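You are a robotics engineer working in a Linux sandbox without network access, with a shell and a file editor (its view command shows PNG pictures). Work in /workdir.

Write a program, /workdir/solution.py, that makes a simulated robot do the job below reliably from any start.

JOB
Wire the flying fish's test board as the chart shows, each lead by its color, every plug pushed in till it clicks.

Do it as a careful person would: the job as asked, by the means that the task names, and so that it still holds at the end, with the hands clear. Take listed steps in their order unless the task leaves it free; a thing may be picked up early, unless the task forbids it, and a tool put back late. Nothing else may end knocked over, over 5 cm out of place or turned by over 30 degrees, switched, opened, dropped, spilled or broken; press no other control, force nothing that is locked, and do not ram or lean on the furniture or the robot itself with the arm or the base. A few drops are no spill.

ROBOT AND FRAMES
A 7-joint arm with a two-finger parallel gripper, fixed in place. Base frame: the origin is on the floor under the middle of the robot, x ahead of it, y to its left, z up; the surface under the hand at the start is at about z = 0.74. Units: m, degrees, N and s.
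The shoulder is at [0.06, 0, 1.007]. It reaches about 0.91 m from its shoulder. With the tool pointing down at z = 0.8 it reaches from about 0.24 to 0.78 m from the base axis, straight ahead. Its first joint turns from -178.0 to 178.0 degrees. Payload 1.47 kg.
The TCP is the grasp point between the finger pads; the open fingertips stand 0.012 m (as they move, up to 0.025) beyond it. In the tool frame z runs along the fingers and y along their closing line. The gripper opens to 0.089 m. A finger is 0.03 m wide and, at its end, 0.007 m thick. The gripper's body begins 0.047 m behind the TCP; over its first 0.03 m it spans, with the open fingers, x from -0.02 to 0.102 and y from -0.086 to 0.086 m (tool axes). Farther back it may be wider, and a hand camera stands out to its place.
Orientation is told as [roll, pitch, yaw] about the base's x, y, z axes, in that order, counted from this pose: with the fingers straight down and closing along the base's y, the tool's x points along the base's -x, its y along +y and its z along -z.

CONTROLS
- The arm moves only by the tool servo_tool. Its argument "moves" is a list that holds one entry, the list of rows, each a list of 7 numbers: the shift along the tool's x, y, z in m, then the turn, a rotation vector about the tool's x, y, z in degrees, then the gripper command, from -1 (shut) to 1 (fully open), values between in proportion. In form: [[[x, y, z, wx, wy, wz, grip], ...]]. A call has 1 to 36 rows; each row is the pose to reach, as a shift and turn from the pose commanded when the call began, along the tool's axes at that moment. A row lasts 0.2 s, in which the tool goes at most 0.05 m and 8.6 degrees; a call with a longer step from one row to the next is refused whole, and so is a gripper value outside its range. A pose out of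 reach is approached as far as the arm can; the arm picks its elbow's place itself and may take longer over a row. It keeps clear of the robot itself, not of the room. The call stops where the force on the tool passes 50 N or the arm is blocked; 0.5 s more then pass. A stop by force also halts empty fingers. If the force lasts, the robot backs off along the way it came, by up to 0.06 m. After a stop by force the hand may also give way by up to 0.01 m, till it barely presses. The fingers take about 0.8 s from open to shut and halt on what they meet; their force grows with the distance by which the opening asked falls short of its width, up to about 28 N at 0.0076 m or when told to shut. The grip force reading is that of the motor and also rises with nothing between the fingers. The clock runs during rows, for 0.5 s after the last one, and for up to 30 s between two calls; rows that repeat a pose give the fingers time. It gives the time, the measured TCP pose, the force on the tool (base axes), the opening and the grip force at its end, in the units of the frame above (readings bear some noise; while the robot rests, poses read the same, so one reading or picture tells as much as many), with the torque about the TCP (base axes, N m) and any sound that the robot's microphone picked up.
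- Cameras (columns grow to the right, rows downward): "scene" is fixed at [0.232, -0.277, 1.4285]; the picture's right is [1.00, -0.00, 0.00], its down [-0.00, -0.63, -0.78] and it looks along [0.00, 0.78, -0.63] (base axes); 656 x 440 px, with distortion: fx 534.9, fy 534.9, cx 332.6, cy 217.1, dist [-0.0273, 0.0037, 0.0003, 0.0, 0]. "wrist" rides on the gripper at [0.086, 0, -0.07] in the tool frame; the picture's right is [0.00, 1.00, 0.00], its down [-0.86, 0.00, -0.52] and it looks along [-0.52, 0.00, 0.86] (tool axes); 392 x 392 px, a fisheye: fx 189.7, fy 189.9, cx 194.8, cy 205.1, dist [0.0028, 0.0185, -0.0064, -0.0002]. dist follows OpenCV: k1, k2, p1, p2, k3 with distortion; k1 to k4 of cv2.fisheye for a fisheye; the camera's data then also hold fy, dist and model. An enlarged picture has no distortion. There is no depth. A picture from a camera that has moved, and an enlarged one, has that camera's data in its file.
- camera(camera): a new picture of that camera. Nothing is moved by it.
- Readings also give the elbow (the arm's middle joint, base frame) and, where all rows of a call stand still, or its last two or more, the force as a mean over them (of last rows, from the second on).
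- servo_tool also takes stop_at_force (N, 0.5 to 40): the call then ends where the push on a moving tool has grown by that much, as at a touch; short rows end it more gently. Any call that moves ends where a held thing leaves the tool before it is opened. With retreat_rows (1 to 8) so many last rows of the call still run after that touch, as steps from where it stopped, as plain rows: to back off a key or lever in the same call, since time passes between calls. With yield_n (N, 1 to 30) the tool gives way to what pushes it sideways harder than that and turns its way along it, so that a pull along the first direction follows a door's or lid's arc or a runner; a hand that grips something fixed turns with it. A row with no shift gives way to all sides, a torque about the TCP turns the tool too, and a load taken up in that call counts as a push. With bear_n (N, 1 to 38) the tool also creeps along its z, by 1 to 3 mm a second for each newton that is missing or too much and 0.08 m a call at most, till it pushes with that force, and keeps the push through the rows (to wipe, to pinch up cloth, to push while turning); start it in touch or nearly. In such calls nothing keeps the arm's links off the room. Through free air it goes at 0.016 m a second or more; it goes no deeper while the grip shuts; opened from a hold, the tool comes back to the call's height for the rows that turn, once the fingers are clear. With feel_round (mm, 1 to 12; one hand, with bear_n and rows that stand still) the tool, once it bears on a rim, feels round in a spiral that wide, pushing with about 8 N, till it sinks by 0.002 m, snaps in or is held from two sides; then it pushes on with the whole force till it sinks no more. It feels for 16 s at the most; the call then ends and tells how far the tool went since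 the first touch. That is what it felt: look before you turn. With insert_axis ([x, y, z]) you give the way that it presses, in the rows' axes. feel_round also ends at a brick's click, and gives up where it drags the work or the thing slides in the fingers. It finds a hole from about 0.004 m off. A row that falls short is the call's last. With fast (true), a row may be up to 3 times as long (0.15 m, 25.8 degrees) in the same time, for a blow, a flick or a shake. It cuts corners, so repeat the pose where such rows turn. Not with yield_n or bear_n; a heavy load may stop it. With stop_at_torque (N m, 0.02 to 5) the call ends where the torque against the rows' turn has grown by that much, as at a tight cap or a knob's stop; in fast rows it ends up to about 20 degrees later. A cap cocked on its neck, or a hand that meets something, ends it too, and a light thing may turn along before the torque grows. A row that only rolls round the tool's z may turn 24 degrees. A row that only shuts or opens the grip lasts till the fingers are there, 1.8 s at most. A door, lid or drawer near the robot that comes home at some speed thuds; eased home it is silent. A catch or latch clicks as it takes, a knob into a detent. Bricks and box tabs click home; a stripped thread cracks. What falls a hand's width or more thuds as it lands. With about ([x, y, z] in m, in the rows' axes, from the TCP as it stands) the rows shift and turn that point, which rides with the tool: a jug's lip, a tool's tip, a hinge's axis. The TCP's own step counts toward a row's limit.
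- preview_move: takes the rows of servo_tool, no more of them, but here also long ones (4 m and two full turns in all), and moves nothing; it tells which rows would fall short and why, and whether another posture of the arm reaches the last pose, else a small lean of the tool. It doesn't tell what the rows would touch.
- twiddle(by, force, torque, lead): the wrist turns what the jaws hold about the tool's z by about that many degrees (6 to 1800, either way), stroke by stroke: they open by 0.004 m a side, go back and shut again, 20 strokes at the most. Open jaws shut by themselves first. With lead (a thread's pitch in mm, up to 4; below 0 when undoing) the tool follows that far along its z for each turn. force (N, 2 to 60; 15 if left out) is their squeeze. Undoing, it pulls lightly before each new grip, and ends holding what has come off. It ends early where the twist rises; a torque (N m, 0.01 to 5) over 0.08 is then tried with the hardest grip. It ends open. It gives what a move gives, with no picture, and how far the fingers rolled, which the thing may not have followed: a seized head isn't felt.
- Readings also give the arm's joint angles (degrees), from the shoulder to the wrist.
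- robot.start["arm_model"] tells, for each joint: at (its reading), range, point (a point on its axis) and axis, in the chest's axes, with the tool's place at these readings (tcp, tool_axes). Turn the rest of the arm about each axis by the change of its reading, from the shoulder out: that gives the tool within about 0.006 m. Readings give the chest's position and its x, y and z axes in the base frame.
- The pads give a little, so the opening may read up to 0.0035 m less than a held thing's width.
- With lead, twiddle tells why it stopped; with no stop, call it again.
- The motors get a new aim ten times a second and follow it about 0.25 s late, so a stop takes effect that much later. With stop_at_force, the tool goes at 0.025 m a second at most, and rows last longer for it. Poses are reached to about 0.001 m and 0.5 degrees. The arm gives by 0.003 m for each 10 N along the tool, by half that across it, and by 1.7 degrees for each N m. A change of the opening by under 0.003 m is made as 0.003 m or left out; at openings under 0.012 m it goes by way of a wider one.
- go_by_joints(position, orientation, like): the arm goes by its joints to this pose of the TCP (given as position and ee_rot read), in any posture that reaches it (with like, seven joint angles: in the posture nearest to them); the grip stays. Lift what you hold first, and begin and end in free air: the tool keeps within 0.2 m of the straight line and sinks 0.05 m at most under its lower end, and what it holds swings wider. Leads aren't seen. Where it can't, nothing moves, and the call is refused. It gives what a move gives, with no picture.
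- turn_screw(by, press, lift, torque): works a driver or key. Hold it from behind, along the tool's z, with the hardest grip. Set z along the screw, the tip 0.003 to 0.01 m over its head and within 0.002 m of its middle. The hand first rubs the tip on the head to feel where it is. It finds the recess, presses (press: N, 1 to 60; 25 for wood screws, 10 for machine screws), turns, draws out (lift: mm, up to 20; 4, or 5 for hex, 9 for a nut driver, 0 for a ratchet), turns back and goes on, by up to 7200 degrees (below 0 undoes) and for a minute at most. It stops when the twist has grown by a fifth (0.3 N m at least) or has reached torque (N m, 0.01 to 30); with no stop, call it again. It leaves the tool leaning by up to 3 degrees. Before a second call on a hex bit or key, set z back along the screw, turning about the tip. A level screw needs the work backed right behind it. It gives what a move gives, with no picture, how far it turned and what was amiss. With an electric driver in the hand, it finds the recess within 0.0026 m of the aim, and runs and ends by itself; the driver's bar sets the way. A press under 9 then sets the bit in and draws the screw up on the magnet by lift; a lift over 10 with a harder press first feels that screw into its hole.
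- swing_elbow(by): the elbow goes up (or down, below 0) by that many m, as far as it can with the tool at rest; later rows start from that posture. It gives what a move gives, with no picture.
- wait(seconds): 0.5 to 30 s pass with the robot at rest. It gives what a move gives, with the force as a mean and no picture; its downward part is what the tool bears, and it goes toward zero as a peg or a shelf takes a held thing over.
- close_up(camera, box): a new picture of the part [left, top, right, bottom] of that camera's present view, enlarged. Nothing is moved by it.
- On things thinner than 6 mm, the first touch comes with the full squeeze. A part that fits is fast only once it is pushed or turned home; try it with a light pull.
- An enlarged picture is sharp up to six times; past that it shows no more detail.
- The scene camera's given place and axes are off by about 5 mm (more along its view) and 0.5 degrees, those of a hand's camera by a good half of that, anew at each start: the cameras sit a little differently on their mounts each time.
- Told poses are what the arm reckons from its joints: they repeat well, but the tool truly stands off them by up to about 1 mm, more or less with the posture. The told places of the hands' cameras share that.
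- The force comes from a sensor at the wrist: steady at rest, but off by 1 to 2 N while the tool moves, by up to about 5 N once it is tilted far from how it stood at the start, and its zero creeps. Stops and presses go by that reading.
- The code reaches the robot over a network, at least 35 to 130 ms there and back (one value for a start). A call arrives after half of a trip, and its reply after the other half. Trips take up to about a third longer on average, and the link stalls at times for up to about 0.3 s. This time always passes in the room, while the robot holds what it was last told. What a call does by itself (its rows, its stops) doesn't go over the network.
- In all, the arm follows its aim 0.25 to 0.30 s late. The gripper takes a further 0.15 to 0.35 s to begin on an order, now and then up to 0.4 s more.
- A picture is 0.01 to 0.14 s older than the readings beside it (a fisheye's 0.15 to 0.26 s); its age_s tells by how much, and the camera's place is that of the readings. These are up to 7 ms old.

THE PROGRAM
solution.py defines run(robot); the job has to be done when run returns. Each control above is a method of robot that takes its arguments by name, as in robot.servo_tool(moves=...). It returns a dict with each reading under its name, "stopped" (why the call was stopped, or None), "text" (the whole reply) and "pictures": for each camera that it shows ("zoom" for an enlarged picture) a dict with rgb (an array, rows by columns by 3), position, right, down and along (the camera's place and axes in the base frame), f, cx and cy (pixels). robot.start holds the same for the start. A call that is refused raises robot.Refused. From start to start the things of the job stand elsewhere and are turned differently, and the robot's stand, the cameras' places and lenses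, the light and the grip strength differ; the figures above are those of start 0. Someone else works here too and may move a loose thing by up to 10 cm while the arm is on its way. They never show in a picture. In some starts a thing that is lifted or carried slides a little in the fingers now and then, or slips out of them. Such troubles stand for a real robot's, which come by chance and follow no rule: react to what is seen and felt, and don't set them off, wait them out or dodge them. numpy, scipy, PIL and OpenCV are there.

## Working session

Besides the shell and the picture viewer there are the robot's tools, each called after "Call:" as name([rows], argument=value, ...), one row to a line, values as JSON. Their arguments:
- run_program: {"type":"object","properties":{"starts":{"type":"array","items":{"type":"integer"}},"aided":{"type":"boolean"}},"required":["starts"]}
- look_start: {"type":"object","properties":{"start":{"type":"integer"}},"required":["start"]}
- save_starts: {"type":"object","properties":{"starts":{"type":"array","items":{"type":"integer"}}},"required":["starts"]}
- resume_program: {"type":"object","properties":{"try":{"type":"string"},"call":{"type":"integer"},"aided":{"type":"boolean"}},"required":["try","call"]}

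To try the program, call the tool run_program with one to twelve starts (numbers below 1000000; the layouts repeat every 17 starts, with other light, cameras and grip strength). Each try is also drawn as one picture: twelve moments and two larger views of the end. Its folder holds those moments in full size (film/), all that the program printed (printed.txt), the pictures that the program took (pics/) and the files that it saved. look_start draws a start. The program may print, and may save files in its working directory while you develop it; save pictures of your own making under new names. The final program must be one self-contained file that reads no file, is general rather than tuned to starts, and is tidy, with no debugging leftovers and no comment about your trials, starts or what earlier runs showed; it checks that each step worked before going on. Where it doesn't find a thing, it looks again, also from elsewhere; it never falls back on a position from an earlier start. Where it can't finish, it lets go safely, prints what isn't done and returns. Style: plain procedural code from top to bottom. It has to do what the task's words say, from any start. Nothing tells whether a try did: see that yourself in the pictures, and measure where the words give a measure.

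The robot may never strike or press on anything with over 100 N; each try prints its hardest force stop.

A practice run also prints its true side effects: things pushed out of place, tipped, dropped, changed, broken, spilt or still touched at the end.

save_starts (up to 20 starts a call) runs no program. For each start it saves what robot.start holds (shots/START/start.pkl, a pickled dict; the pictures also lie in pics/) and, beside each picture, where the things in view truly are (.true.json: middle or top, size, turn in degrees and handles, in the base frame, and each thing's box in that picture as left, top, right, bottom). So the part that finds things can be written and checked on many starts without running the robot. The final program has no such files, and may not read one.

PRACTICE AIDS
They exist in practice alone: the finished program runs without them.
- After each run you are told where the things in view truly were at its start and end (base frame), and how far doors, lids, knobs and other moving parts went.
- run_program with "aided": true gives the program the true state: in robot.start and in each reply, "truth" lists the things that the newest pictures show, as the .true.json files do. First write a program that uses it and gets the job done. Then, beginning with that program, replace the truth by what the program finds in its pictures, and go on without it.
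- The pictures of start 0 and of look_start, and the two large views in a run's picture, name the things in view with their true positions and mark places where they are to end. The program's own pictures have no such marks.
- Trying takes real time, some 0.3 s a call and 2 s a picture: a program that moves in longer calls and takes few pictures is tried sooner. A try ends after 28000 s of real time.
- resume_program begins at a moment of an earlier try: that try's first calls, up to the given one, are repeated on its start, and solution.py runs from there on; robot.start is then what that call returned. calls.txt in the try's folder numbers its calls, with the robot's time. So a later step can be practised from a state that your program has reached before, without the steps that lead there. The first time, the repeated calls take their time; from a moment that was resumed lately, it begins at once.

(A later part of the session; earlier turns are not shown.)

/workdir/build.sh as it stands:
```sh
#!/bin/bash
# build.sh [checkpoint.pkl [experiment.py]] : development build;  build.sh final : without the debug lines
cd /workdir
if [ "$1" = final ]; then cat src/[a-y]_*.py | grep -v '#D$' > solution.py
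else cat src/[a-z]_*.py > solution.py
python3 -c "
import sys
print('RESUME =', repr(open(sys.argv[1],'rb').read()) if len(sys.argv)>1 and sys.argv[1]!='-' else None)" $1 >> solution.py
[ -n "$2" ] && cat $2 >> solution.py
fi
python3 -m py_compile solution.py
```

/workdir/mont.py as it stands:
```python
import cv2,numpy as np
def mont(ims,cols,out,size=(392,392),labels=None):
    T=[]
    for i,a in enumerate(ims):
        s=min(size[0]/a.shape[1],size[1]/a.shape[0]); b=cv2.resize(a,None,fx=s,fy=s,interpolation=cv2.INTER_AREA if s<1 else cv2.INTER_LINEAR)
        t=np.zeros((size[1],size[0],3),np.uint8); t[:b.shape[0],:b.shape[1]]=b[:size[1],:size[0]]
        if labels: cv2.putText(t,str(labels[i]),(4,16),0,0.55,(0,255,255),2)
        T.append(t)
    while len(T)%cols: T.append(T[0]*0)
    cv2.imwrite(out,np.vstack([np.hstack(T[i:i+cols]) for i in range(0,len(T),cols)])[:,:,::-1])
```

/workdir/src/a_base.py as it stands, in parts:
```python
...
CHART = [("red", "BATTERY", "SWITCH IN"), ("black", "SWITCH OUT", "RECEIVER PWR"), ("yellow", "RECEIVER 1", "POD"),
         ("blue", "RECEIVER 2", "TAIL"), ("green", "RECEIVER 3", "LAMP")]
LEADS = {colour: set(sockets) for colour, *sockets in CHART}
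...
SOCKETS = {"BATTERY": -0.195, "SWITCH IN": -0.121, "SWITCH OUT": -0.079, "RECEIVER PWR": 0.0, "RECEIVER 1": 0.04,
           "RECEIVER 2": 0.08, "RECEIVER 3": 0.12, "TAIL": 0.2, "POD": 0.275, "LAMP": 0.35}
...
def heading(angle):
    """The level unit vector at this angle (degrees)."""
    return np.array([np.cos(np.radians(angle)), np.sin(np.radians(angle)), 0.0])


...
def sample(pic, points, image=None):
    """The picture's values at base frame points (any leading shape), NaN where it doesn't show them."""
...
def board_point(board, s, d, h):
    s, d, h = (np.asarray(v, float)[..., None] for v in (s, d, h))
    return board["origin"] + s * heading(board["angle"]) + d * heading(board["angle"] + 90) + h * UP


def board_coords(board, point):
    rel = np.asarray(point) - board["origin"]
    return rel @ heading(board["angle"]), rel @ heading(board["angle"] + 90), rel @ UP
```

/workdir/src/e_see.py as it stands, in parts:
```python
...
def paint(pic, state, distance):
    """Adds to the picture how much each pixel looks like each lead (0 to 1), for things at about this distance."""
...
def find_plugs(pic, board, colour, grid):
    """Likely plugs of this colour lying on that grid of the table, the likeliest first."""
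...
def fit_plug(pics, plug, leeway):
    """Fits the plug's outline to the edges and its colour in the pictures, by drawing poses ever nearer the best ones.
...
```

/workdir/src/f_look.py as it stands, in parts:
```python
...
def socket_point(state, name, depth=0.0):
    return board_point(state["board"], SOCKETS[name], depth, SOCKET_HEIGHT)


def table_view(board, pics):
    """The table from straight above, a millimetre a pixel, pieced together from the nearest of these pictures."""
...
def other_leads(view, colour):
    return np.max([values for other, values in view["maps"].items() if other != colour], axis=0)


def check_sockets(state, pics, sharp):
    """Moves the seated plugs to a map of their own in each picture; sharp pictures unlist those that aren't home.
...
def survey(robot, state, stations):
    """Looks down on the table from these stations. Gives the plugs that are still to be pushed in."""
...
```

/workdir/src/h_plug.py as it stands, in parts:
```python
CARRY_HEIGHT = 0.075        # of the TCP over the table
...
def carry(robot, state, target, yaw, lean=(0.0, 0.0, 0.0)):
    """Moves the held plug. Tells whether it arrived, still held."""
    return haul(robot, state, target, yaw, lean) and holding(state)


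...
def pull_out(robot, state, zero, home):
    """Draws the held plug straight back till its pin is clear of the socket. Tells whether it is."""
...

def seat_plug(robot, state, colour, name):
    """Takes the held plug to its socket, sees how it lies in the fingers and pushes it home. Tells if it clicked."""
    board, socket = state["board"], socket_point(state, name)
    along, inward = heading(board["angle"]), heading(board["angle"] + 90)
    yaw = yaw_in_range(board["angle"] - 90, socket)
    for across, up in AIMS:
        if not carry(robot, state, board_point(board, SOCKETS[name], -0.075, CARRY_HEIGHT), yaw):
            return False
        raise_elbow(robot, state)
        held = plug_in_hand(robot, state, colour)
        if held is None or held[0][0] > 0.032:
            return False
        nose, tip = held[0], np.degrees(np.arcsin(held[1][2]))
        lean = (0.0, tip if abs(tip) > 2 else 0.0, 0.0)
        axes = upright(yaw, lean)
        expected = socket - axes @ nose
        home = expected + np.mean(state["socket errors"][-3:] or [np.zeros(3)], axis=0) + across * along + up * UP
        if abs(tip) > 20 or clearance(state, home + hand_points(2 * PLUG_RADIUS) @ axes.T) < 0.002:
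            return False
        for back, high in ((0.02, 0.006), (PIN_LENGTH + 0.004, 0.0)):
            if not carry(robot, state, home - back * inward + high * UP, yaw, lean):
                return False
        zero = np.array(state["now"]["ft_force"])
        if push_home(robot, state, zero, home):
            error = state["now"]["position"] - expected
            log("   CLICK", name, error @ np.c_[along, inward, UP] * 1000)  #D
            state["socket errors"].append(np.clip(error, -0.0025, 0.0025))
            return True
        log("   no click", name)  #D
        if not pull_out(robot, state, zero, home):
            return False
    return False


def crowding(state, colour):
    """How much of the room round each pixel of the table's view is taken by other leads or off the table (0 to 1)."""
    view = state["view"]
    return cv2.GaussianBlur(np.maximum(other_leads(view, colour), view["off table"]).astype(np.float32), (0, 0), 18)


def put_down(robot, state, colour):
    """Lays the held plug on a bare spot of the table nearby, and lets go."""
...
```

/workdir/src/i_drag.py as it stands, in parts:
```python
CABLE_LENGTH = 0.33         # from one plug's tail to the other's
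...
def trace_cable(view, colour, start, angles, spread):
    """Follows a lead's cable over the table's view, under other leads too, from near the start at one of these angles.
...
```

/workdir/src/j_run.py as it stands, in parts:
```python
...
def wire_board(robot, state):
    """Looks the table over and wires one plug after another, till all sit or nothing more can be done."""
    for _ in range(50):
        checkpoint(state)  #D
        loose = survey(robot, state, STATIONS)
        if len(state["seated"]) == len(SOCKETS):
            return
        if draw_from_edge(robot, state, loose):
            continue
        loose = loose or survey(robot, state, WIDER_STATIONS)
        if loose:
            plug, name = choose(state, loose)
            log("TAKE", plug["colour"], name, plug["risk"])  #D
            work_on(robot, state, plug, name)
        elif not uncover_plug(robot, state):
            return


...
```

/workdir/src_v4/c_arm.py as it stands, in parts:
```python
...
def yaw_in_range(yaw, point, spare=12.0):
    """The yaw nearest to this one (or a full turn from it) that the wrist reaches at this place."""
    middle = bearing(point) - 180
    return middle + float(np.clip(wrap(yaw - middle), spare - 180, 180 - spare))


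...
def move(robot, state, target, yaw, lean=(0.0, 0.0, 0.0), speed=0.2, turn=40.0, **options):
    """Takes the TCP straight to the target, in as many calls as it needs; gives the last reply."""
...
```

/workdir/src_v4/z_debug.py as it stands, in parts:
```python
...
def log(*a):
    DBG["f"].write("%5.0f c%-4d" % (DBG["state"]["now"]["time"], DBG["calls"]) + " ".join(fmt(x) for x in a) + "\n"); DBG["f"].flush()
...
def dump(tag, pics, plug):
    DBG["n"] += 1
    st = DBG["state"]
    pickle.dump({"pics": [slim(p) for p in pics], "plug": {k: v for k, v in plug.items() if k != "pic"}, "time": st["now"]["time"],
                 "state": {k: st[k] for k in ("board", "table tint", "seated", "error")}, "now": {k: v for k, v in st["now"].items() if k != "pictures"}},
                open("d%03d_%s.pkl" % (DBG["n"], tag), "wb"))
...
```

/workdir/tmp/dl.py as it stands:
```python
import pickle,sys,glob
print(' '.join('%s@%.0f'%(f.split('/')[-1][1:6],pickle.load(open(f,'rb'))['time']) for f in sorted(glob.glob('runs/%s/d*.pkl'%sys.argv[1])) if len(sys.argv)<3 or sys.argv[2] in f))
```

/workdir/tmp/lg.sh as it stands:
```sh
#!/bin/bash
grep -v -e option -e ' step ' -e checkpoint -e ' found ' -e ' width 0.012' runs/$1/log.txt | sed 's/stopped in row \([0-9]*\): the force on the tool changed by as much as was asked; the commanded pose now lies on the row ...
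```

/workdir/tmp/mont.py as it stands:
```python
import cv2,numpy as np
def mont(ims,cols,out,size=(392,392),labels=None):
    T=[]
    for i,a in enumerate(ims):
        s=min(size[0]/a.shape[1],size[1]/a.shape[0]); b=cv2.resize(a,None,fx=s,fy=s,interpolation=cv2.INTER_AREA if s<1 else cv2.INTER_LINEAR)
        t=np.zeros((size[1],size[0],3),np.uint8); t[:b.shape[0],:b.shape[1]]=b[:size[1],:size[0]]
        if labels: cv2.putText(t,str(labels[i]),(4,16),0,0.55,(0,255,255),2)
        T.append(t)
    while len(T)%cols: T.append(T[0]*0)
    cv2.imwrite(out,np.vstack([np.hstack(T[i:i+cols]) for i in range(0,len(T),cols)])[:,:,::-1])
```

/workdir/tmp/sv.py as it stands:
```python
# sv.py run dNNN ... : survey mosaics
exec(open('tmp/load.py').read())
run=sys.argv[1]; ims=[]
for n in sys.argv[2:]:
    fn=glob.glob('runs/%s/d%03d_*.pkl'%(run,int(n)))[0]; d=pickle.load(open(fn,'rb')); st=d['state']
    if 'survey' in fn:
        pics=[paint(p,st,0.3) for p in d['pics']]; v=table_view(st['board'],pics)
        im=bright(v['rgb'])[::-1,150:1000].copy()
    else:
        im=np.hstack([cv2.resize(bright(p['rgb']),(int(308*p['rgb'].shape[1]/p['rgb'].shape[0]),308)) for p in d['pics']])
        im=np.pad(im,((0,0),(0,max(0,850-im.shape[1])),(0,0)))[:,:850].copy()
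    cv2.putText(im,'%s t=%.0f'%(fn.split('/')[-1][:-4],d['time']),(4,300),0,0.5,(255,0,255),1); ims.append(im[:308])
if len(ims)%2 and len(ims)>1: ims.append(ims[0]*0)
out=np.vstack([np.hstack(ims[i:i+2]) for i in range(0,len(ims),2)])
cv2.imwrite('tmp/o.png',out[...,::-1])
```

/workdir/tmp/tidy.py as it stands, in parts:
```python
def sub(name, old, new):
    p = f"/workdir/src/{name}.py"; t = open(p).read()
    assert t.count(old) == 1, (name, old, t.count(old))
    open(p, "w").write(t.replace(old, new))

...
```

View /workdir/tmp/o.png

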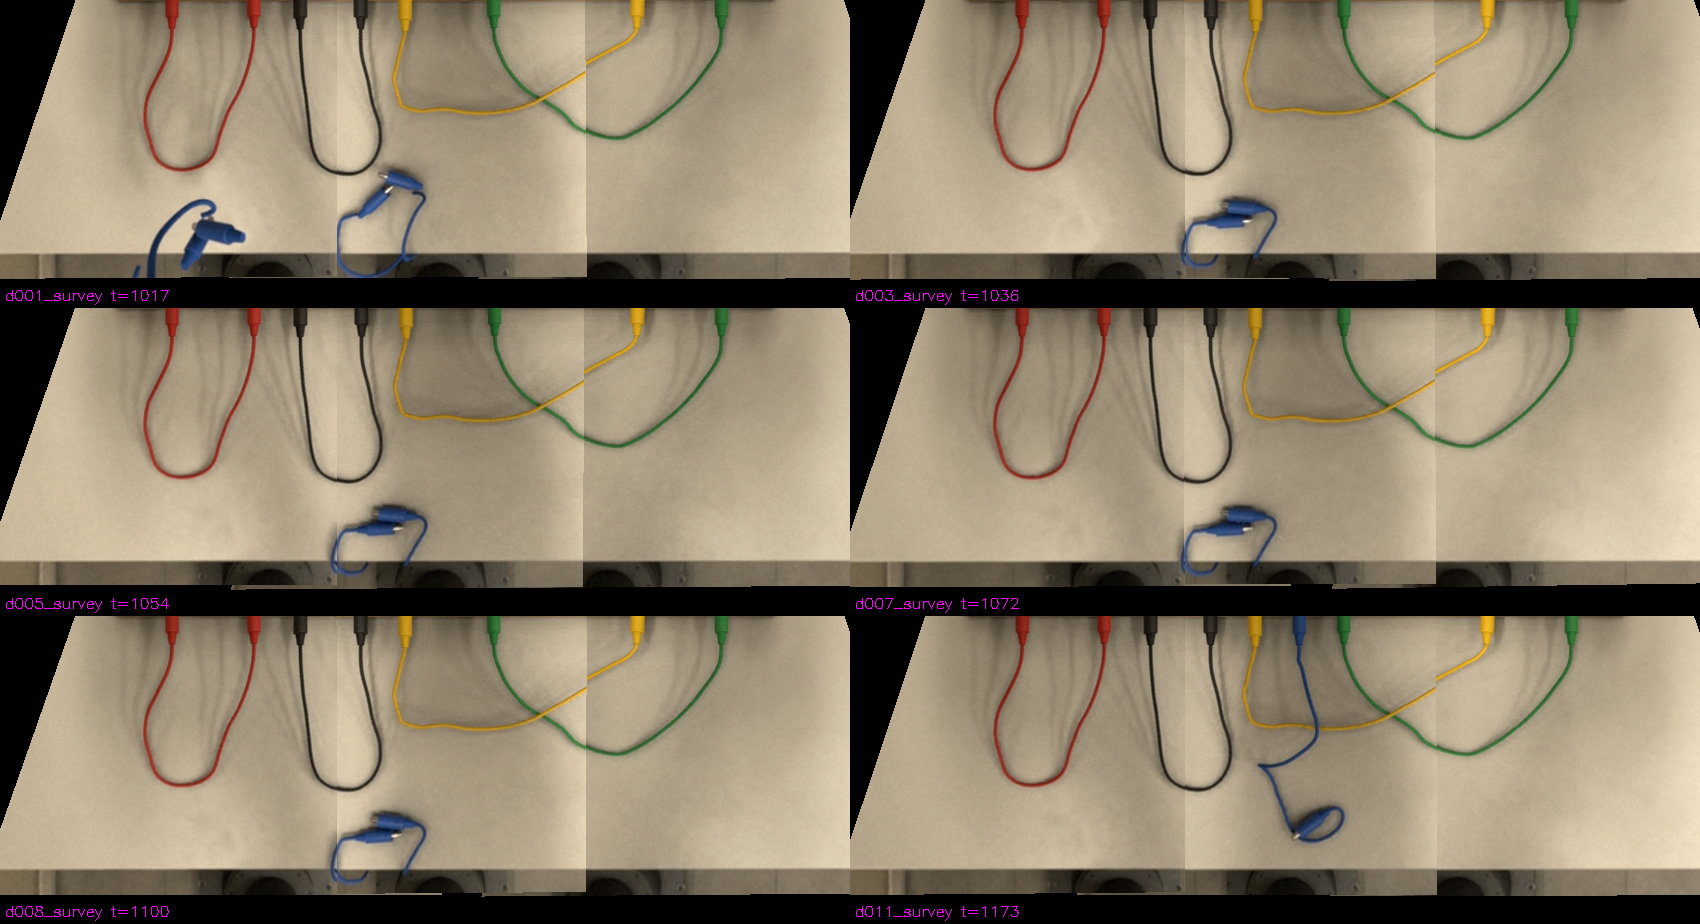

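```bash
cd /workdir && cat > tmp/ed.py <<'E'
def sub(name, old, new):
    p = f"/workdir/src/{name}.py"; t = open(p).read()
    assert t.count(old) == 1, (name, old, t.count(old))
    open(p, "w").write(t.replace(old, new))
E
python3 - <<'E'
exec(open('/workdir/tmp/ed.py').read())
crowd='''def crowding(state, colour):
    """How much of the room round each pixel of the table's view is taken by other leads or off the table (0 to 1)."""
    view = state["view"]
    return cv2.GaussianBlur(np.maximum(other_leads(view, colour), view["off table"]).astype(np.float32), (0, 0), 18)


'''
sub("h_plug", crowd, "")
sub("h_plug", '''def seat_plug(robot''', crowd + '''def lay_out(robot, state, colour):
    """Lifts the held plug till its cable hangs straight, which opens loops at its tail, and brings it down aslant."""
    board, anchors = state["board"], [SOCKETS[name] for name in LEADS[colour] & state["seated"]]
    s = anchors[0] if anchors else board_coords(board, state["now"]["position"])[0]
    ends = board_point(board, np.array([end for end in (s - 0.25, s + 0.25) if abs(end - 0.08) < 0.4]), -0.15, 0.045)
    end = ends[np.nan_to_num(sample(state["view"], ends, crowding(state, colour)), nan=1.0).argmin()]
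    yaw = yaw_in_range(board["angle"] + (0 if board_coords(board, end)[0] < s else 180), end)
    top = board_point(board, s, -0.12, CABLE_LENGTH + 0.1)
    if carry(robot, state, board_point(board, s, -0.12, CARRY_HEIGHT), yaw):
        move(robot, state, top, yaw, speed=0.025, stop_at_force=4.0)
        log("   lay out", board_coords(board, state["now"]["position"]), state["now"]["ft_force"], board_coords(board, end))  #D
        carry(robot, state, end, yaw)


def seat_plug(robot''')
sub("h_plug", '''        if held is None or held[0][0] > 0.032:
            return False
''', '''        if held is None or held[0][0] > 0.032:
            break
''')
sub("h_plug", '''axes.T) < 0.002:
            return False
''', '''axes.T) < 0.002:
            break
''')
sub("h_plug", '''        if not pull_out(robot, state, zero, home):
            return False
    return False
''', '''        if not pull_out(robot, state, zero, home):
            return False
    lay_out(robot, state, colour)
    return False
''')
sub("j_run", "for _ in range(50):", "for _ in range(70):")
E
./build.sh runs/024_start38/cp723.pkl
```

```text
(no output)
```

Call:
resume_program(try="024_start38", call=723, aided=true)

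```text
start 38: the program ran to its end; ended at 1442 s after 52 calls; force stops 0; side effects: none; picture: runs/028_start38/film.png
truly, at the start (base frame, m): red lead middle [0.221, 0.491, 0.743]; red plug middle [0.306, 0.422, 0.746], turned -103.0 degrees; red plug middle [0.318, 0.474, 0.746], turned -103.0 degrees; black lead middle [0.341, 0.445, 0.743]; black plug middle [0.25, 0.503, 0.746], turned 39.0 degrees; black plug middle [0.292, 0.537, 0.746], turned 39.0 degrees; yellow lead middle [0.643, 0.238, 0.743]; yellow plug middle [0.543, 0.274, 0.746], turned 55.0 degrees; yellow plug middle [0.574, 0.319, 0.746], turned 55.0 degrees; blue lead middle [0.366, 0.38, 0.753]; blue plug middle [0.348, 0.351, 0.746], turned -167.0 degrees; blue plug middle [0.4, 0.364, 0.746], turned -167.0 degrees; green lead middle [0.612, 0.312, 0.743]; green plug middle [0.657, 0.222, 0.746], turned -147.0 degrees; green plug middle [0.703, 0.251, 0.746], turned -147.0 degrees
truly, at the end (base frame, m): red lead middle [0.277, 0.564, 0.757]; red plug middle [0.386, 0.592, 0.774], turned -45.0 degrees; red plug middle [0.333, 0.644, 0.774], turned -45.0 degrees; black lead middle [0.379, 0.458, 0.756]; black plug middle [0.415, 0.562, 0.774], turned -45.0 degrees; black plug middle [0.471, 0.506, 0.774], turned -45.0 degrees; yellow lead middle [0.515, 0.36, 0.767]; yellow plug middle [0.497, 0.476, 0.774], turned -45.0 degrees; yellow plug middle [0.665, 0.313, 0.774], turned -47.0 degrees; blue lead middle [0.525, 0.302, 0.779]; blue plug middle [0.528, 0.45, 0.774], turned -43.0 degrees; blue plug middle [0.602, 0.192, 0.747], turned -96.0 degrees; green lead middle [0.579, 0.281, 0.756]; green plug middle [0.718, 0.259, 0.774], turned -45.0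 degrees; green plug middle [0.556, 0.422, 0.774], turned -44.0 degrees
Not done: no plug in TAIL.
failed attempts 5 drags 10
```

```bash
cd /workdir && bash tmp/lg.sh 028_start38 150 | grep -v -e ' swung ' -e 'RECEIVER 1 True' | sed 's/ err \[.*//; s/lean:\[0 0 0\], //; s/flat:True, //'; python3 tmp/dl.py 028_start38; python3 tmp/sv.py 028_start38 $(python3 tmp/dl.py 028_start38 survey | tr ' ' '\n' | cut -c1-3 | head -6)
```

```text
c730 TAKE blue TAIL 9.9
c734 fit blue [0.1830 -0.1624 0.0066] [0.0190 -1. 0.0196] [0.4264 0.2340]
c734 plan {risk:11.5, yaw:-268.9, opening:0.0220, off:[0.0180 0 -0.0004]}
c740 slid [-0.0001 0 0.0006] False [0.2 -0.5 0.1]
c741 width 0.0133 [0.2 -0.4 0.2]
c745 in hand [6.8 1.063 22.1] tip 0.4683 edges 0.3347 gap -0.938
c749 lay out [0.0810 -0.1202 0.3496] [1.200 0 -2.9] [0.3300 -0.1500 0.0450]
c751 put down at [0.3300 -0.1510 0.0060]
c758 FAILED
c774 socket SWITCH OUT True -0.0021 0.1865 0.3678
c774 socket RECEIVER PWR True -0.0008 0.1828 0.3471
c774 no pinch 1
001_s@1330 002_i@1339 003_h@1360 004_s@1422 005_s@1436
```

View /workdir/tmp/o.png

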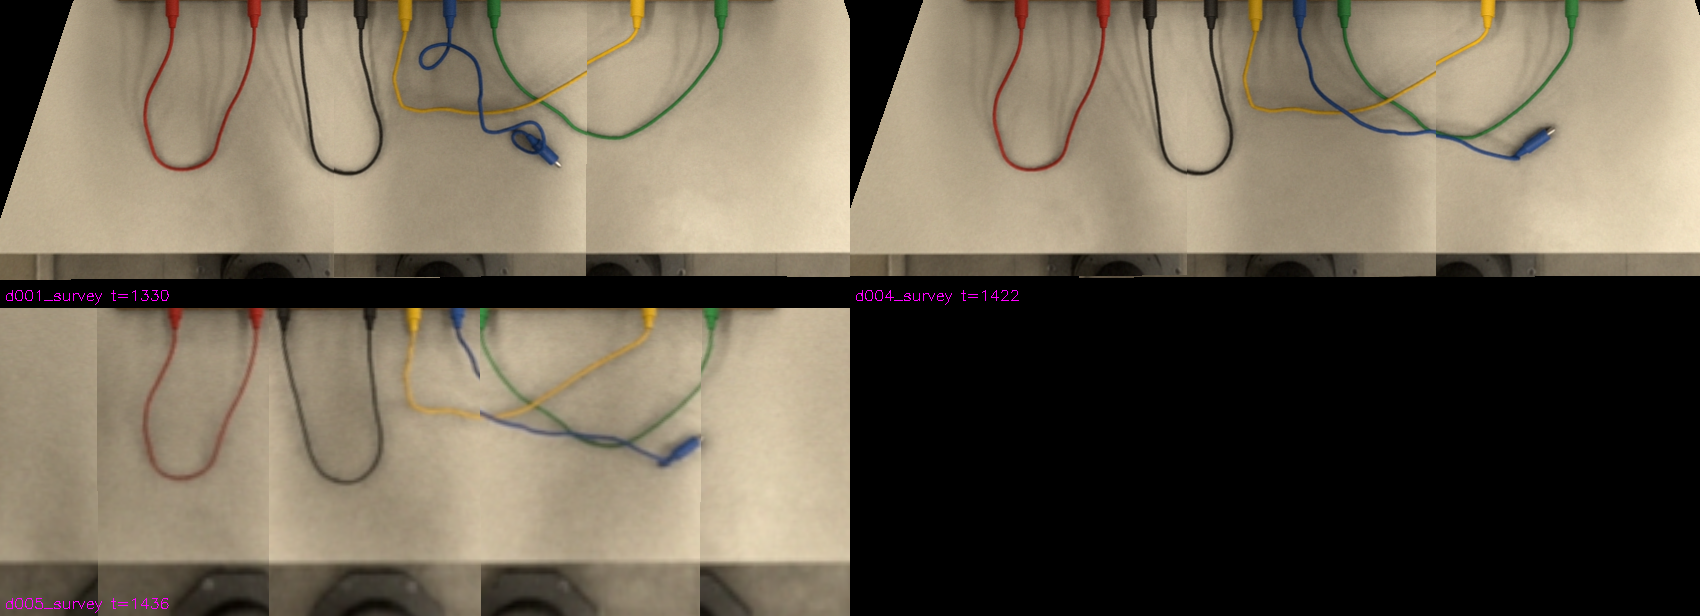

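```bash
cd /workdir && cat tmp/load.py; cat > tmp/t9.py <<'E'
exec(open('tmp/load.py').read())
cp=pickle.load(open('runs/024_start38/cp723.pkl','rb'))
print([np.round(board_coords(cp['board'],p)[:2],3) for p in cp['unconfirmed']])
ims=[]
for n,sharp in ((4,True),(5,False)):
    d=pickle.load(open(glob.glob('runs/028_start38/d%03d_*.pkl'%n)[0],'rb')); st=dict(cp,**d['state'])
    pics=[paint(p,st,0.3 if sharp else 0.33) for p in d['pics']]
    print([ (p['rgb'].shape, round(p['f'])) for p in pics])
    check_sockets(st,pics,sharp); v=table_view(st['board'],pics)
    print([(np.round(board_coords(st['board'],p['nose'])[:2],3),round(p['score'],2)) for p in find_plugs(v,st['board'],'blue',v['grid'])])
    c=trace_cable(v,'blue',socket_point(st,'RECEIVER 2',-0.04),[st['board']['angle']-90],0.014); print(len(c))
    ims.append((v['maps']['blue'][::-1,450:950]*255).astype(np.uint8))
cv2.imwrite('tmp/o.png',cv2.resize(np.hstack(ims),None,fx=1.5,fy=1.5))
E
python3 tmp/t9.py
```

```text
import pickle,sys,glob,json,time
sys.path.append('tmp')
from mont import mont
exec(''.join(open(f).read() for f in sorted(glob.glob('src/[a-y]_*.py'))))
np.set_printoptions(suppress=True,linewidth=200)
def log(*a): pass
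def dump(*a): pass
COL={'red':(255,0,0),'yellow':(255,255,0),'blue':(0,80,255),'green':(0,200,0),'black':(255,255,255)}
def painted(p): return np.clip(sum(p['maps'][c][...,None]*np.array(v) for c,v in COL.items()),0,255).astype(np.uint8)
def bright(a): return np.clip(a*(190/np.percentile(a,90)),0,255).astype(np.uint8)
def overlay(q,f,size=240,maps=False,half=0.035):
    c=project(q,f['nose']-0.014*f['axis'])[0]; k=size/(2*half*q['f']/((f['nose']-q['position'])@q['along']))
    M=np.array([[k,0,size/2-k*c[0]],[0,k,size/2-k*c[1]]])
    im=cv2.warpAffine(painted(q) if maps else bright(q['rgb']),M,(size,size))
    pts,_=plug_outline(f,q['position'])
    for u,v in ((project(q,f['nose']+pts)-c)*k+size/2).round().astype(int): cv2.circle(im,(int(u),int(v)),1,(0,255,255),-1)
    return im
def terr(d,f):
    T=[t for t in d['now'].get('truth',[]) if t['name']==f['colour']+' plug']
    if not T: return None
    m=f['nose']-0.014*f['axis']; t=min(T,key=lambda t:np.linalg.norm(t['centre']-m))
    return (plug_frame(f['axis'])@(m-t['centre'])*1000).round(1), round(wrap(np.degrees(np.arctan2(f['axis'][1],f['axis'][0]))-t['yaw']-90),1), round(np.degrees(np.arcsin(f['axis'][2])),1), t['tilt']
[array([ 0.332, -0.142]), array([ 0.332, -0.142])]
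[((392, 392, 3), 293), ((392, 392, 3), 293), ((392, 392, 3), 289)]
[(array([ 0.328, -0.138]), 1.43)]
79
[((392, 392, 3), 91), ((392, 392, 3), 91), ((392, 392, 3), 91), ((392, 392, 3), 91), ((392, 392, 3), 91)]
[(array([ 0.329, -0.135]), 1.28)]
1
```

View /workdir/tmp/o.png

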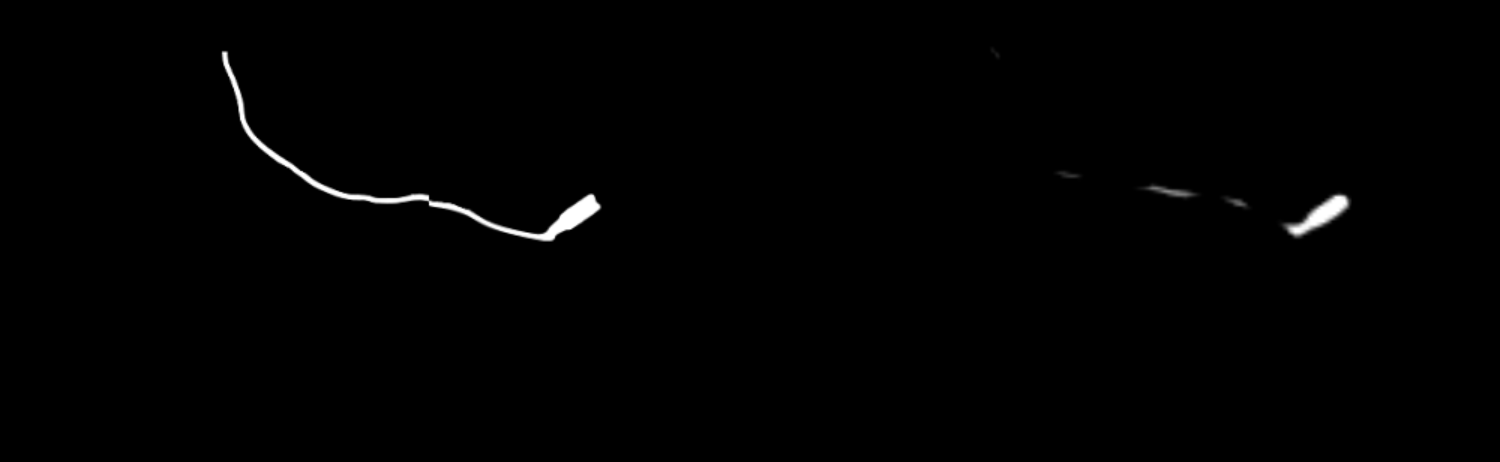

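```bash
cd /workdir && cat > tmp/t10.py <<'E'
exec(open('tmp/load.py').read())
def depths(d):
    b=d['state']['board']; out={}
    for t in d['now'].get('truth',[]):
        if t['name'].endswith('plug'):
            s,dd,h=board_coords(b,np.array(t['centre']))
            n=min(SOCKETS,key=lambda n:abs(SOCKETS[n]-s))
            if abs(SOCKETS[n]-s)<0.008 and abs(h-0.034)<0.006 and dd>-0.03: out[n]=dd*1000
    return out
if __name__=="__main__":
  for run in sorted(glob.glob('runs/01[789]_*')+glob.glob('runs/024_*')):
    seen={}
    for f in sorted(glob.glob(run+'/d*survey.pkl')):
        d=pickle.load(open(f,'rb'))
        for n,v in depths(d).items(): seen.setdefault(n,[]).append(v)
    allv=np.array([v[0] for v in seen.values()]); med=np.median(allv)
    odd={n:np.round(np.array(v)-med,1).tolist() for n,v in seen.items() if np.abs(np.array(v)-med).max()>1.3}
    print(run[5:], 'median %.1f'%med, 'range %.1f %.1f'%(allv.min()-med,allv.max()-med), odd)
E
python3 tmp/t10.py; python3 - <<'E'
import pickle,glob
d=pickle.load(open(glob.glob('/workdir/runs/024_start38/d029_*')[0],'rb'))
print([t for t in d['now']['truth'] if t['name']=='yellow plug'])
E
```

```text
017_start0 median -12.2 range -1.0 0.5 {}
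017_start1 median -14.2 range -0.9 1.3 {}
017_start10 median -14.0 range -1.2 0.9 {}
017_start11 median -13.7 range -0.5 1.0 {}
017_start6 median -13.3 range -0.7 0.0 {}
017_start7 median -13.0 range -1.5 0.7 {'SWITCH IN': [-1.5, -1.5, -1.5, -0.8]}
017_start8 median -14.5 range -0.7 0.7 {}
017_start9 median -14.2 range -0.6 0.5 {}
018_start12 median -13.3 range -0.9 0.8 {}
018_start13 median -12.5 range -0.9 1.1 {}
018_start14 median -14.3 range -1.5 0.8 {'SWITCH IN': [-1.5, -1.5, -1.5, -1.5]}
018_start15 median -13.1 range -0.4 0.9 {}
018_start16 median -12.3 range -1.9 1.1 {'BATTERY': [-1.9, -1.9, -1.9, -1.9, -1.9]}
018_start20 median -13.9 range -0.7 0.8 {}
018_start21 median -12.9 range -1.3 1.3 {'LAMP': [1.3, 1.3, 1.3, 1.3, 2.0, 2.0, 2.0, 2.0, 2.0, 2.0]}
018_start22 median -13.3 range -0.6 0.6 {'RECEIVER 2': [-0.4, -0.4, -0.4, -0.4, -0.4, -0.4, -0.4, -0.4, -2.5, -0.4]}
018_start36 median -13.1 range -1.1 0.5 {}
019_start39 median -13.0 range -0.7 0.7 {'SWITCH OUT': [-0.7, -0.7, -0.7, -0.7, -0.7, -0.7, -0.7, -0.7, -0.7, -0.7, -0.7, -1.4, -0.7, -0.7, -0.7]}
019_start47 median -14.4 range -0.9 0.4 {}
019_start49 median -14.1 range -0.9 0.8 {}
019_start52 median -14.2 range -1.1 0.4 {}
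019_start60 median -14.5 range -0.7 0.7 {}
019_start65 median -12.2 range -1.4 0.0 {'SWITCH OUT': [-1.4, -1.4, -0.7, -1.4, -1.4, -1.4, -1.4]}
024_start31 median -12.7 range -1.3 0.7 {'BATTERY': [-1.3]}
024_start38 median -14.7 range -0.5 0.3 {'RECEIVER 1': [-0.5, -0.5, -1.2, -3.3, -3.3, -3.3, -3.3, -3.3, -3.3, -3.3, -3.3, -3.3, -3.3, -3.3, -3.3, -3.3, -3.3, -3.3, -3.3, -3.3, -3.3, -3.3, -3.3, -3.3, 0.9, 0.2, 0.2, -0.5, -0.5, -0.5, -0.5, -0.5, -0.5, -0.5, -0.5], 'POD': [0.0, 0.0, 0.0, 0.0, 0.0, 0.0, 0.0, 0.0, 0.0, 0.0, 0.0, 0.0, 0.0, 0.0, 0.0, 0.0, 0.0, 0.0, 0.0, 0.0, 0.0, 0.0, 0.0, -0.7, -0.7, -0.7, -0.7, -0.7, -1.4, -1.4, -1.4, -1.4, -1.4, -1.4, -1.4]}
024_start40 median -14.5 range -1.0 1.3 {'LAMP': [1.3, 1.3, 1.3, 1.3, 1.3, 1.3, 0.6, 0.6, 0.6]}
024_start43 median -12.7 range -0.9 0.5 {'RECEIVER PWR': [-0.9, -0.9, -0.2, -0.2, -0.2, -0.2, -0.2, -0.2, -0.2, -0.9, -1.7, -0.9, -0.9, -0.9, -0.9]}
024_start45 median -13.2 range -0.9 0.9 {}
024_start48 median -11.8 range -1.3 1.0 {}
024_start53 median -13.7 range -1.4 0.8 {'RECEIVER 1': [-1.4, -1.4, -1.4, -1.4]}
024_start55 median -13.7 range -0.8 0.7 {}
024_start56 median -13.9 range -0.7 0.1 {}
[{'name': 'yellow plug', 'centre': [0.497, 0.476, 0.774], 'size': [0.012, 0.012, 0.046], 'yaw': -45.0, 'tilt': 90, 'foot_top_z': [0.767, 0.78]}, {'name': 'yellow plug', 'centre': [0.665, 0.313, 0.774], 'size': [0.012, 0.012, 0.046], 'yaw': -48.0, 'tilt': 90, 'foot_top_z': [0.768, 0.78]}]
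```

```bash
cd /workdir && cat > tmp/t11.py <<'E'
exec(open('tmp/t10.py').read().split('if __name__')[0])
from multiprocessing import Pool
def one(run):
    seen={}
    for f in sorted(glob.glob(run+'/d*survey.pkl')):
        d=pickle.load(open(f,'rb')); st=d['state']
        if len(d['pics'])!=3 or not st['seated']: continue
        pics=[paint(p,st,0.3) for p in d['pics']]; inward=heading(st['board']['angle']+90); tr=depths(d)
        for colour,*sockets in CHART:
            for name in sockets:
                if name not in st['seated']: continue
                pic=min(pics,key=lambda pic: np.linalg.norm(pic["position"]-socket_point(st,name)))
                guess={"colour":colour,"nose":socket_point(st,name,-0.003),"axis":inward,"socket":name}
                plug=fit_plug([pic],guess,np.array([0.006,0.006,0.0,3.0,0.0]))
                seen.setdefault(name,[]).append((board_coords(st['board'],plug['nose'])[1]*1000,plug['edges'],plug['filled'],tr.get(name,np.nan),f[-15:-11]))
    return run,seen
if __name__=="__main__":
    runs=sorted(glob.glob('runs/024_*')+glob.glob('runs/018_*'))
    with Pool(2) as p: res=dict(p.map(one,runs))
    pickle.dump(res,open('tmp/depths.pkl','wb'))
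E
time OMP_NUM_THREADS=1 python3 tmp/t11.py
```

```text
real	2m52.655s
user	4m43.030s
sys	0m18.961s
```

```bash
cd /workdir && cat > tmp/t12.py <<'E'
import pickle,numpy as np
res=pickle.load(open('tmp/depths.pkl','rb'))
first={}
for run,seen in res.items():
    for n,v in seen.items():
        a=np.array([x[:4] for x in v]); first.setdefault(n,[]).append(a[0,0])
        dev=a[:,0]-a[0,0]
        if dev.min()<-0.7 or dev.max()>1.0: print(run[5:],n,np.round(a[:,0],1).tolist()[:16],'| truth',np.round(a[:,3]-a[0,3],1).tolist()[:16])
for n,v in first.items(): print(n,np.round(sorted(v),1).tolist())
E
python3 tmp/t12.py | sed 's/, / /g; s/nan/-/g'
```

```text
018_start12 LAMP [-0.8 -0.9 -0.6 -1.5 -1.1 -1.1 -1.1 -0.9 -0.8 -0.6 -1.0] | truth [0.0 0.0 0.0 0.0 0.0 0.0 0.0 0.0 0.0 0.0 0.0]
018_start13 LAMP [-0.6 -0.1 1.5 -0.2 0.2 0.0 -0.1] | truth [0.0 0.0 0.0 0.0 0.0 0.0 0.0]
018_start13 BATTERY [-0.8 -1.9 -1.0 -0.4] | truth [0.0 0.0 0.0 0.0]
018_start14 SWITCH OUT [-0.8 -0.2 -0.8 -0.9 -1.2 0.2 -0.1 -0.3 -1.0 -0.4 -0.6 -0.5 -0.6] | truth [0.0 0.0 0.0 0.0 0.0 0.0 0.0 0.0 0.0 0.0 0.0 0.0 0.0]
018_start14 POD [0.5 -0.2 -0.3 -0.2 -0.5 -0.7] | truth [0.0 0.0 0.0 0.0 0.0 -0.0]
018_start15 RECEIVER 2 [-1.5 -1.3 -0.4 -0.4 -0.6 -1.5] | truth [0.0 0.0 0.0 0.0 0.0 0.0]
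018_start16 SWITCH OUT [-0.7 -0.7 -0.3 -0.6 -0.9 -0.5 -1.9 -1.4 -0.8 -0.5 -1.1] | truth [0.0 0.0 0.0 0.0 0.0 0.0 0.0 0.0 0.0 0.0 0.0]
018_start16 TAIL [0.4 0.5 0.3 0.3 0.2 0.3 -0.6 0.1 0.6 0.2] | truth [0.0 -0.7 0.0 0.0 0.0 0.0 0.0 0.0 0.0 0.0]
018_start16 BATTERY [-3.3 -2.3 -1.4 -1.7 -1.9] | truth [0.0 0.0 0.0 0.0 0.0]
018_start21 LAMP [1.4 0.3 0.2 1.1 0.4 0.9 0.9 0.4 1.2 0.8] | truth [0.0 0.0 0.0 0.0 0.7 0.7 0.7 0.7 0.7 0.7]
018_start22 RECEIVER PWR [0.2 0.6 0.4 -0.4 -0.8 0.2 -0.7 -0.5 0.1 0.1 0.2 0.7 -0.9 -0.3] | truth [0.0 0.0 0.0 0.0 0.0 0.0 0.0 0.0 0.0 0.0 0.0 0.0 0.0 0.0]
018_start22 RECEIVER 2 [-0.8 -0.0 -0.4 -0.5 -0.7 -0.6 0.6 0.0 -0.2] | truth [0.0 0.0 0.0 0.0 0.0 0.0 0.0 0.0 0.0]
018_start22 LAMP [-0.9 0.6 -0.1 -0.1 -0.6 -0.3 0.1] | truth [0.0 0.0 0.0 0.0 0.0 0.0 0.0]
018_start22 RECEIVER 1 [-0.5 -0.9 -0.6 -0.6 -1.6 -1.2] | truth [0.0 0.0 0.0 0.0 0.0 0.0]
018_start36 SWITCH IN [-0.5 0.1 -0.9 -0.2 -1.1 -0.3 -0.8 0.3 -1.2 -0.5 -0.5 -0.8 -0.1] | truth [0.0 0.0 0.0 0.0 0.0 0.0 0.0 0.0 0.0 0.0 0.0 0.0 0.0]
018_start36 RECEIVER 2 [-0.8 -0.8 -0.7 -0.9 -1.1 -1.1 -0.9 -0.8 -1.4 -0.5 -1.5 -1.4] | truth [0.0 0.0 0.0 0.0 0.0 0.0 0.0 0.0 0.0 0.0 0.0 0.0]
018_start36 RECEIVER PWR [-1.0 -1.0 -1.0 -1.3 -1.2 -1.7 -1.0 -1.4 -0.5 -1.7 -1.3] | truth [0.0 0.0 0.0 0.0 0.0 0.0 0.0 0.0 0.0 0.0 0.0]
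018_start36 SWITCH OUT [-0.5 -0.4 0.1 -0.2 0.1 -1.5 -0.5 -0.9 -0.4 0.5] | truth [0.0 0.0 0.0 0.0 0.0 0.0 0.0 0.0 0.0 0.0]
024_start38 RECEIVER 1 [-1.5 -1.3 -1.4 -2.9 -3.2 -3.4 -3.6 -3.2 -3.0 -3.3 -3.7 -3.6 -3.7 -3.4 -3.3 -3.9] | truth [0.0 0.0 -0.7 -2.8 -2.8 -2.8 -2.8 -2.8 -2.8 -2.8 -2.8 -2.8 -2.8 -2.8 -2.8 -2.8]
024_start38 POD [-0.2 -0.6 -0.4 -0.2 -0.4 -0.6 -0.0 -0.5 -0.5 -0.7 -0.5 -0.3 -0.4 -0.4 -0.3 -0.3] | truth [0.0 0.0 0.0 0.0 0.0 0.0 0.0 0.0 0.0 0.0 0.0 0.0 0.0 0.0 0.0 0.0]
024_start40 RECEIVER 3 [-0.2 -0.6 -0.7 -0.5 -0.7 -0.7 -0.6 -0.7 -1.1 -0.3] | truth [0.0 0.0 0.0 0.0 0.0 0.0 0.0 0.0 0.0 0.0]
024_start40 LAMP [0.3 0.2 0.1 -0.1 -0.5 0.1 0.1 0.3 0.5] | truth [0.0 0.0 0.0 0.0 0.0 0.0 -0.7 -0.7 -0.7]
024_start43 RECEIVER PWR [-1.4 -1.4 -1.2 -1.5 -1.6 -1.3 -1.1 -1.3 -1.6 -1.5 -1.8 -1.9 -2.0 -2.1 -2.2] | truth [0.0 0.0 0.7 0.7 0.7 0.7 0.7 0.7 0.7 0.0 -0.7 0.0 0.0 0.0 0.0]
024_start45 LAMP [-1.5 -0.5 -0.9 -0.8 -0.7 -0.5 -0.8 -0.6 -0.5 -0.9] | truth [0.0 0.7 0.7 0.7 0.7 0.7 0.7 0.7 0.7 0.7]
024_start48 SWITCH OUT [-1.6 -1.2 -1.8 -1.1 -2.0 -2.0 -2.3 -2.0 -1.8 -1.9] | truth [0.0 0.0 0.0 0.0 0.0 0.0 0.0 0.0 0.0 0.0]
024_start48 SWITCH IN [-0.4 -1.1 -1.3 -1.2 -1.0 -1.5 -1.1 -0.9 -1.1] | truth [0.0 0.0 0.0 0.0 0.0 0.0 0.0 0.0 0.0]
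024_start55 SWITCH OUT [-0.6 0.3 0.5 0.2 -0.0 0.0 -0.0 0.1 -0.2 0.1 -0.1 -0.1 0.5 0.3 0.1 -0.2] | truth [0.0 0.0 0.0 0.0 0.0 0.0 0.0 0.0 0.0 0.0 0.0 0.0 0.0 0.0 0.0 0.0]
024_start55 SWITCH IN [-0.3 -0.2 -0.3 -0.6 0.9 -0.8 -0.5 -0.7 -0.4 -0.6 -0.3 -0.0 -0.4 -0.5 -0.7] | truth [0.0 0.0 0.0 0.0 0.0 0.0 0.0 0.0 0.0 0.0 0.0 0.0 0.0 0.0 0.0]
024_start55 RECEIVER 3 [-0.4 -0.9 -1.0 -0.9 -1.1 -0.4 -0.7 -0.8 -1.6] | truth [0.0 0.0 0.0 0.0 0.0 0.0 0.0 0.0 0.0]
024_start56 TAIL [-0.6 0.1 0.6 0.4 0.1 -0.2 -0.3] | truth [0.0 -0.0 -0.0 -0.0 -0.0 -0.0 -0.0]
024_start56 LAMP [0.7 0.2 0.1 0.0 -0.1] | truth [0.0 0.0 0.0 0.0 0.0]
RECEIVER 3 [-1.4 -1.3 -1.1 -1.0 -0.9 -0.9 -0.9 -0.7 -0.7 -0.6 -0.4 -0.3 -0.3 -0.3 -0.2 -0.2 -0.2 0.1]
LAMP [-1.7 -1.5 -1.5 -0.9 -0.8 -0.6 -0.4 -0.0 0.3 0.4 0.5 0.6 0.6 0.7 0.7 1.2 1.3 1.4]
RECEIVER 2 [-3.0 -1.6 -1.5 -1.4 -1.4 -1.4 -1.2 -1.0 -0.8 -0.8 -0.8 -0.7 -0.6 -0.4 -0.2 -0.1 -0.1 -0.0]
TAIL [-1.5 -1.4 -1.3 -1.2 -0.8 -0.8 -0.6 -0.3 -0.1 0.0 0.1 0.1 0.1 0.4 0.4 0.6 0.7 0.7]
POD [-1.9 -1.9 -1.8 -1.2 -1.1 -1.0 -0.8 -0.7 -0.7 -0.4 -0.2 -0.2 0.1 0.1 0.2 0.2 0.3 0.5]
RECEIVER 1 [-1.9 -1.5 -1.3 -1.3 -1.3 -0.7 -0.6 -0.6 -0.5 -0.4 -0.4 -0.3 -0.2 -0.1 -0.0 -0.0 0.0 0.3]
RECEIVER PWR [-1.7 -1.5 -1.4 -1.2 -1.0 -1.0 -0.9 -0.7 -0.7 -0.6 -0.6 -0.5 -0.3 -0.3 -0.3 -0.2 0.2 0.2]
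SWITCH OUT [-1.6 -1.5 -0.9 -0.8 -0.8 -0.8 -0.8 -0.7 -0.6 -0.6 -0.5 -0.5 -0.5 -0.5 -0.4 -0.2 -0.0 0.4]
BATTERY [-3.3 -2.4 -1.5 -1.3 -1.3 -1.2 -1.0 -1.0 -1.0 -1.0 -0.9 -0.9 -0.8 -0.8 -0.5 -0.4 -0.2 -0.2]
SWITCH IN [-1.8 -1.6 -1.4 -1.3 -1.2 -0.9 -0.9 -0.8 -0.8 -0.6 -0.5 -0.5 -0.4 -0.4 -0.3 -0.3 0.1 0.3]
```

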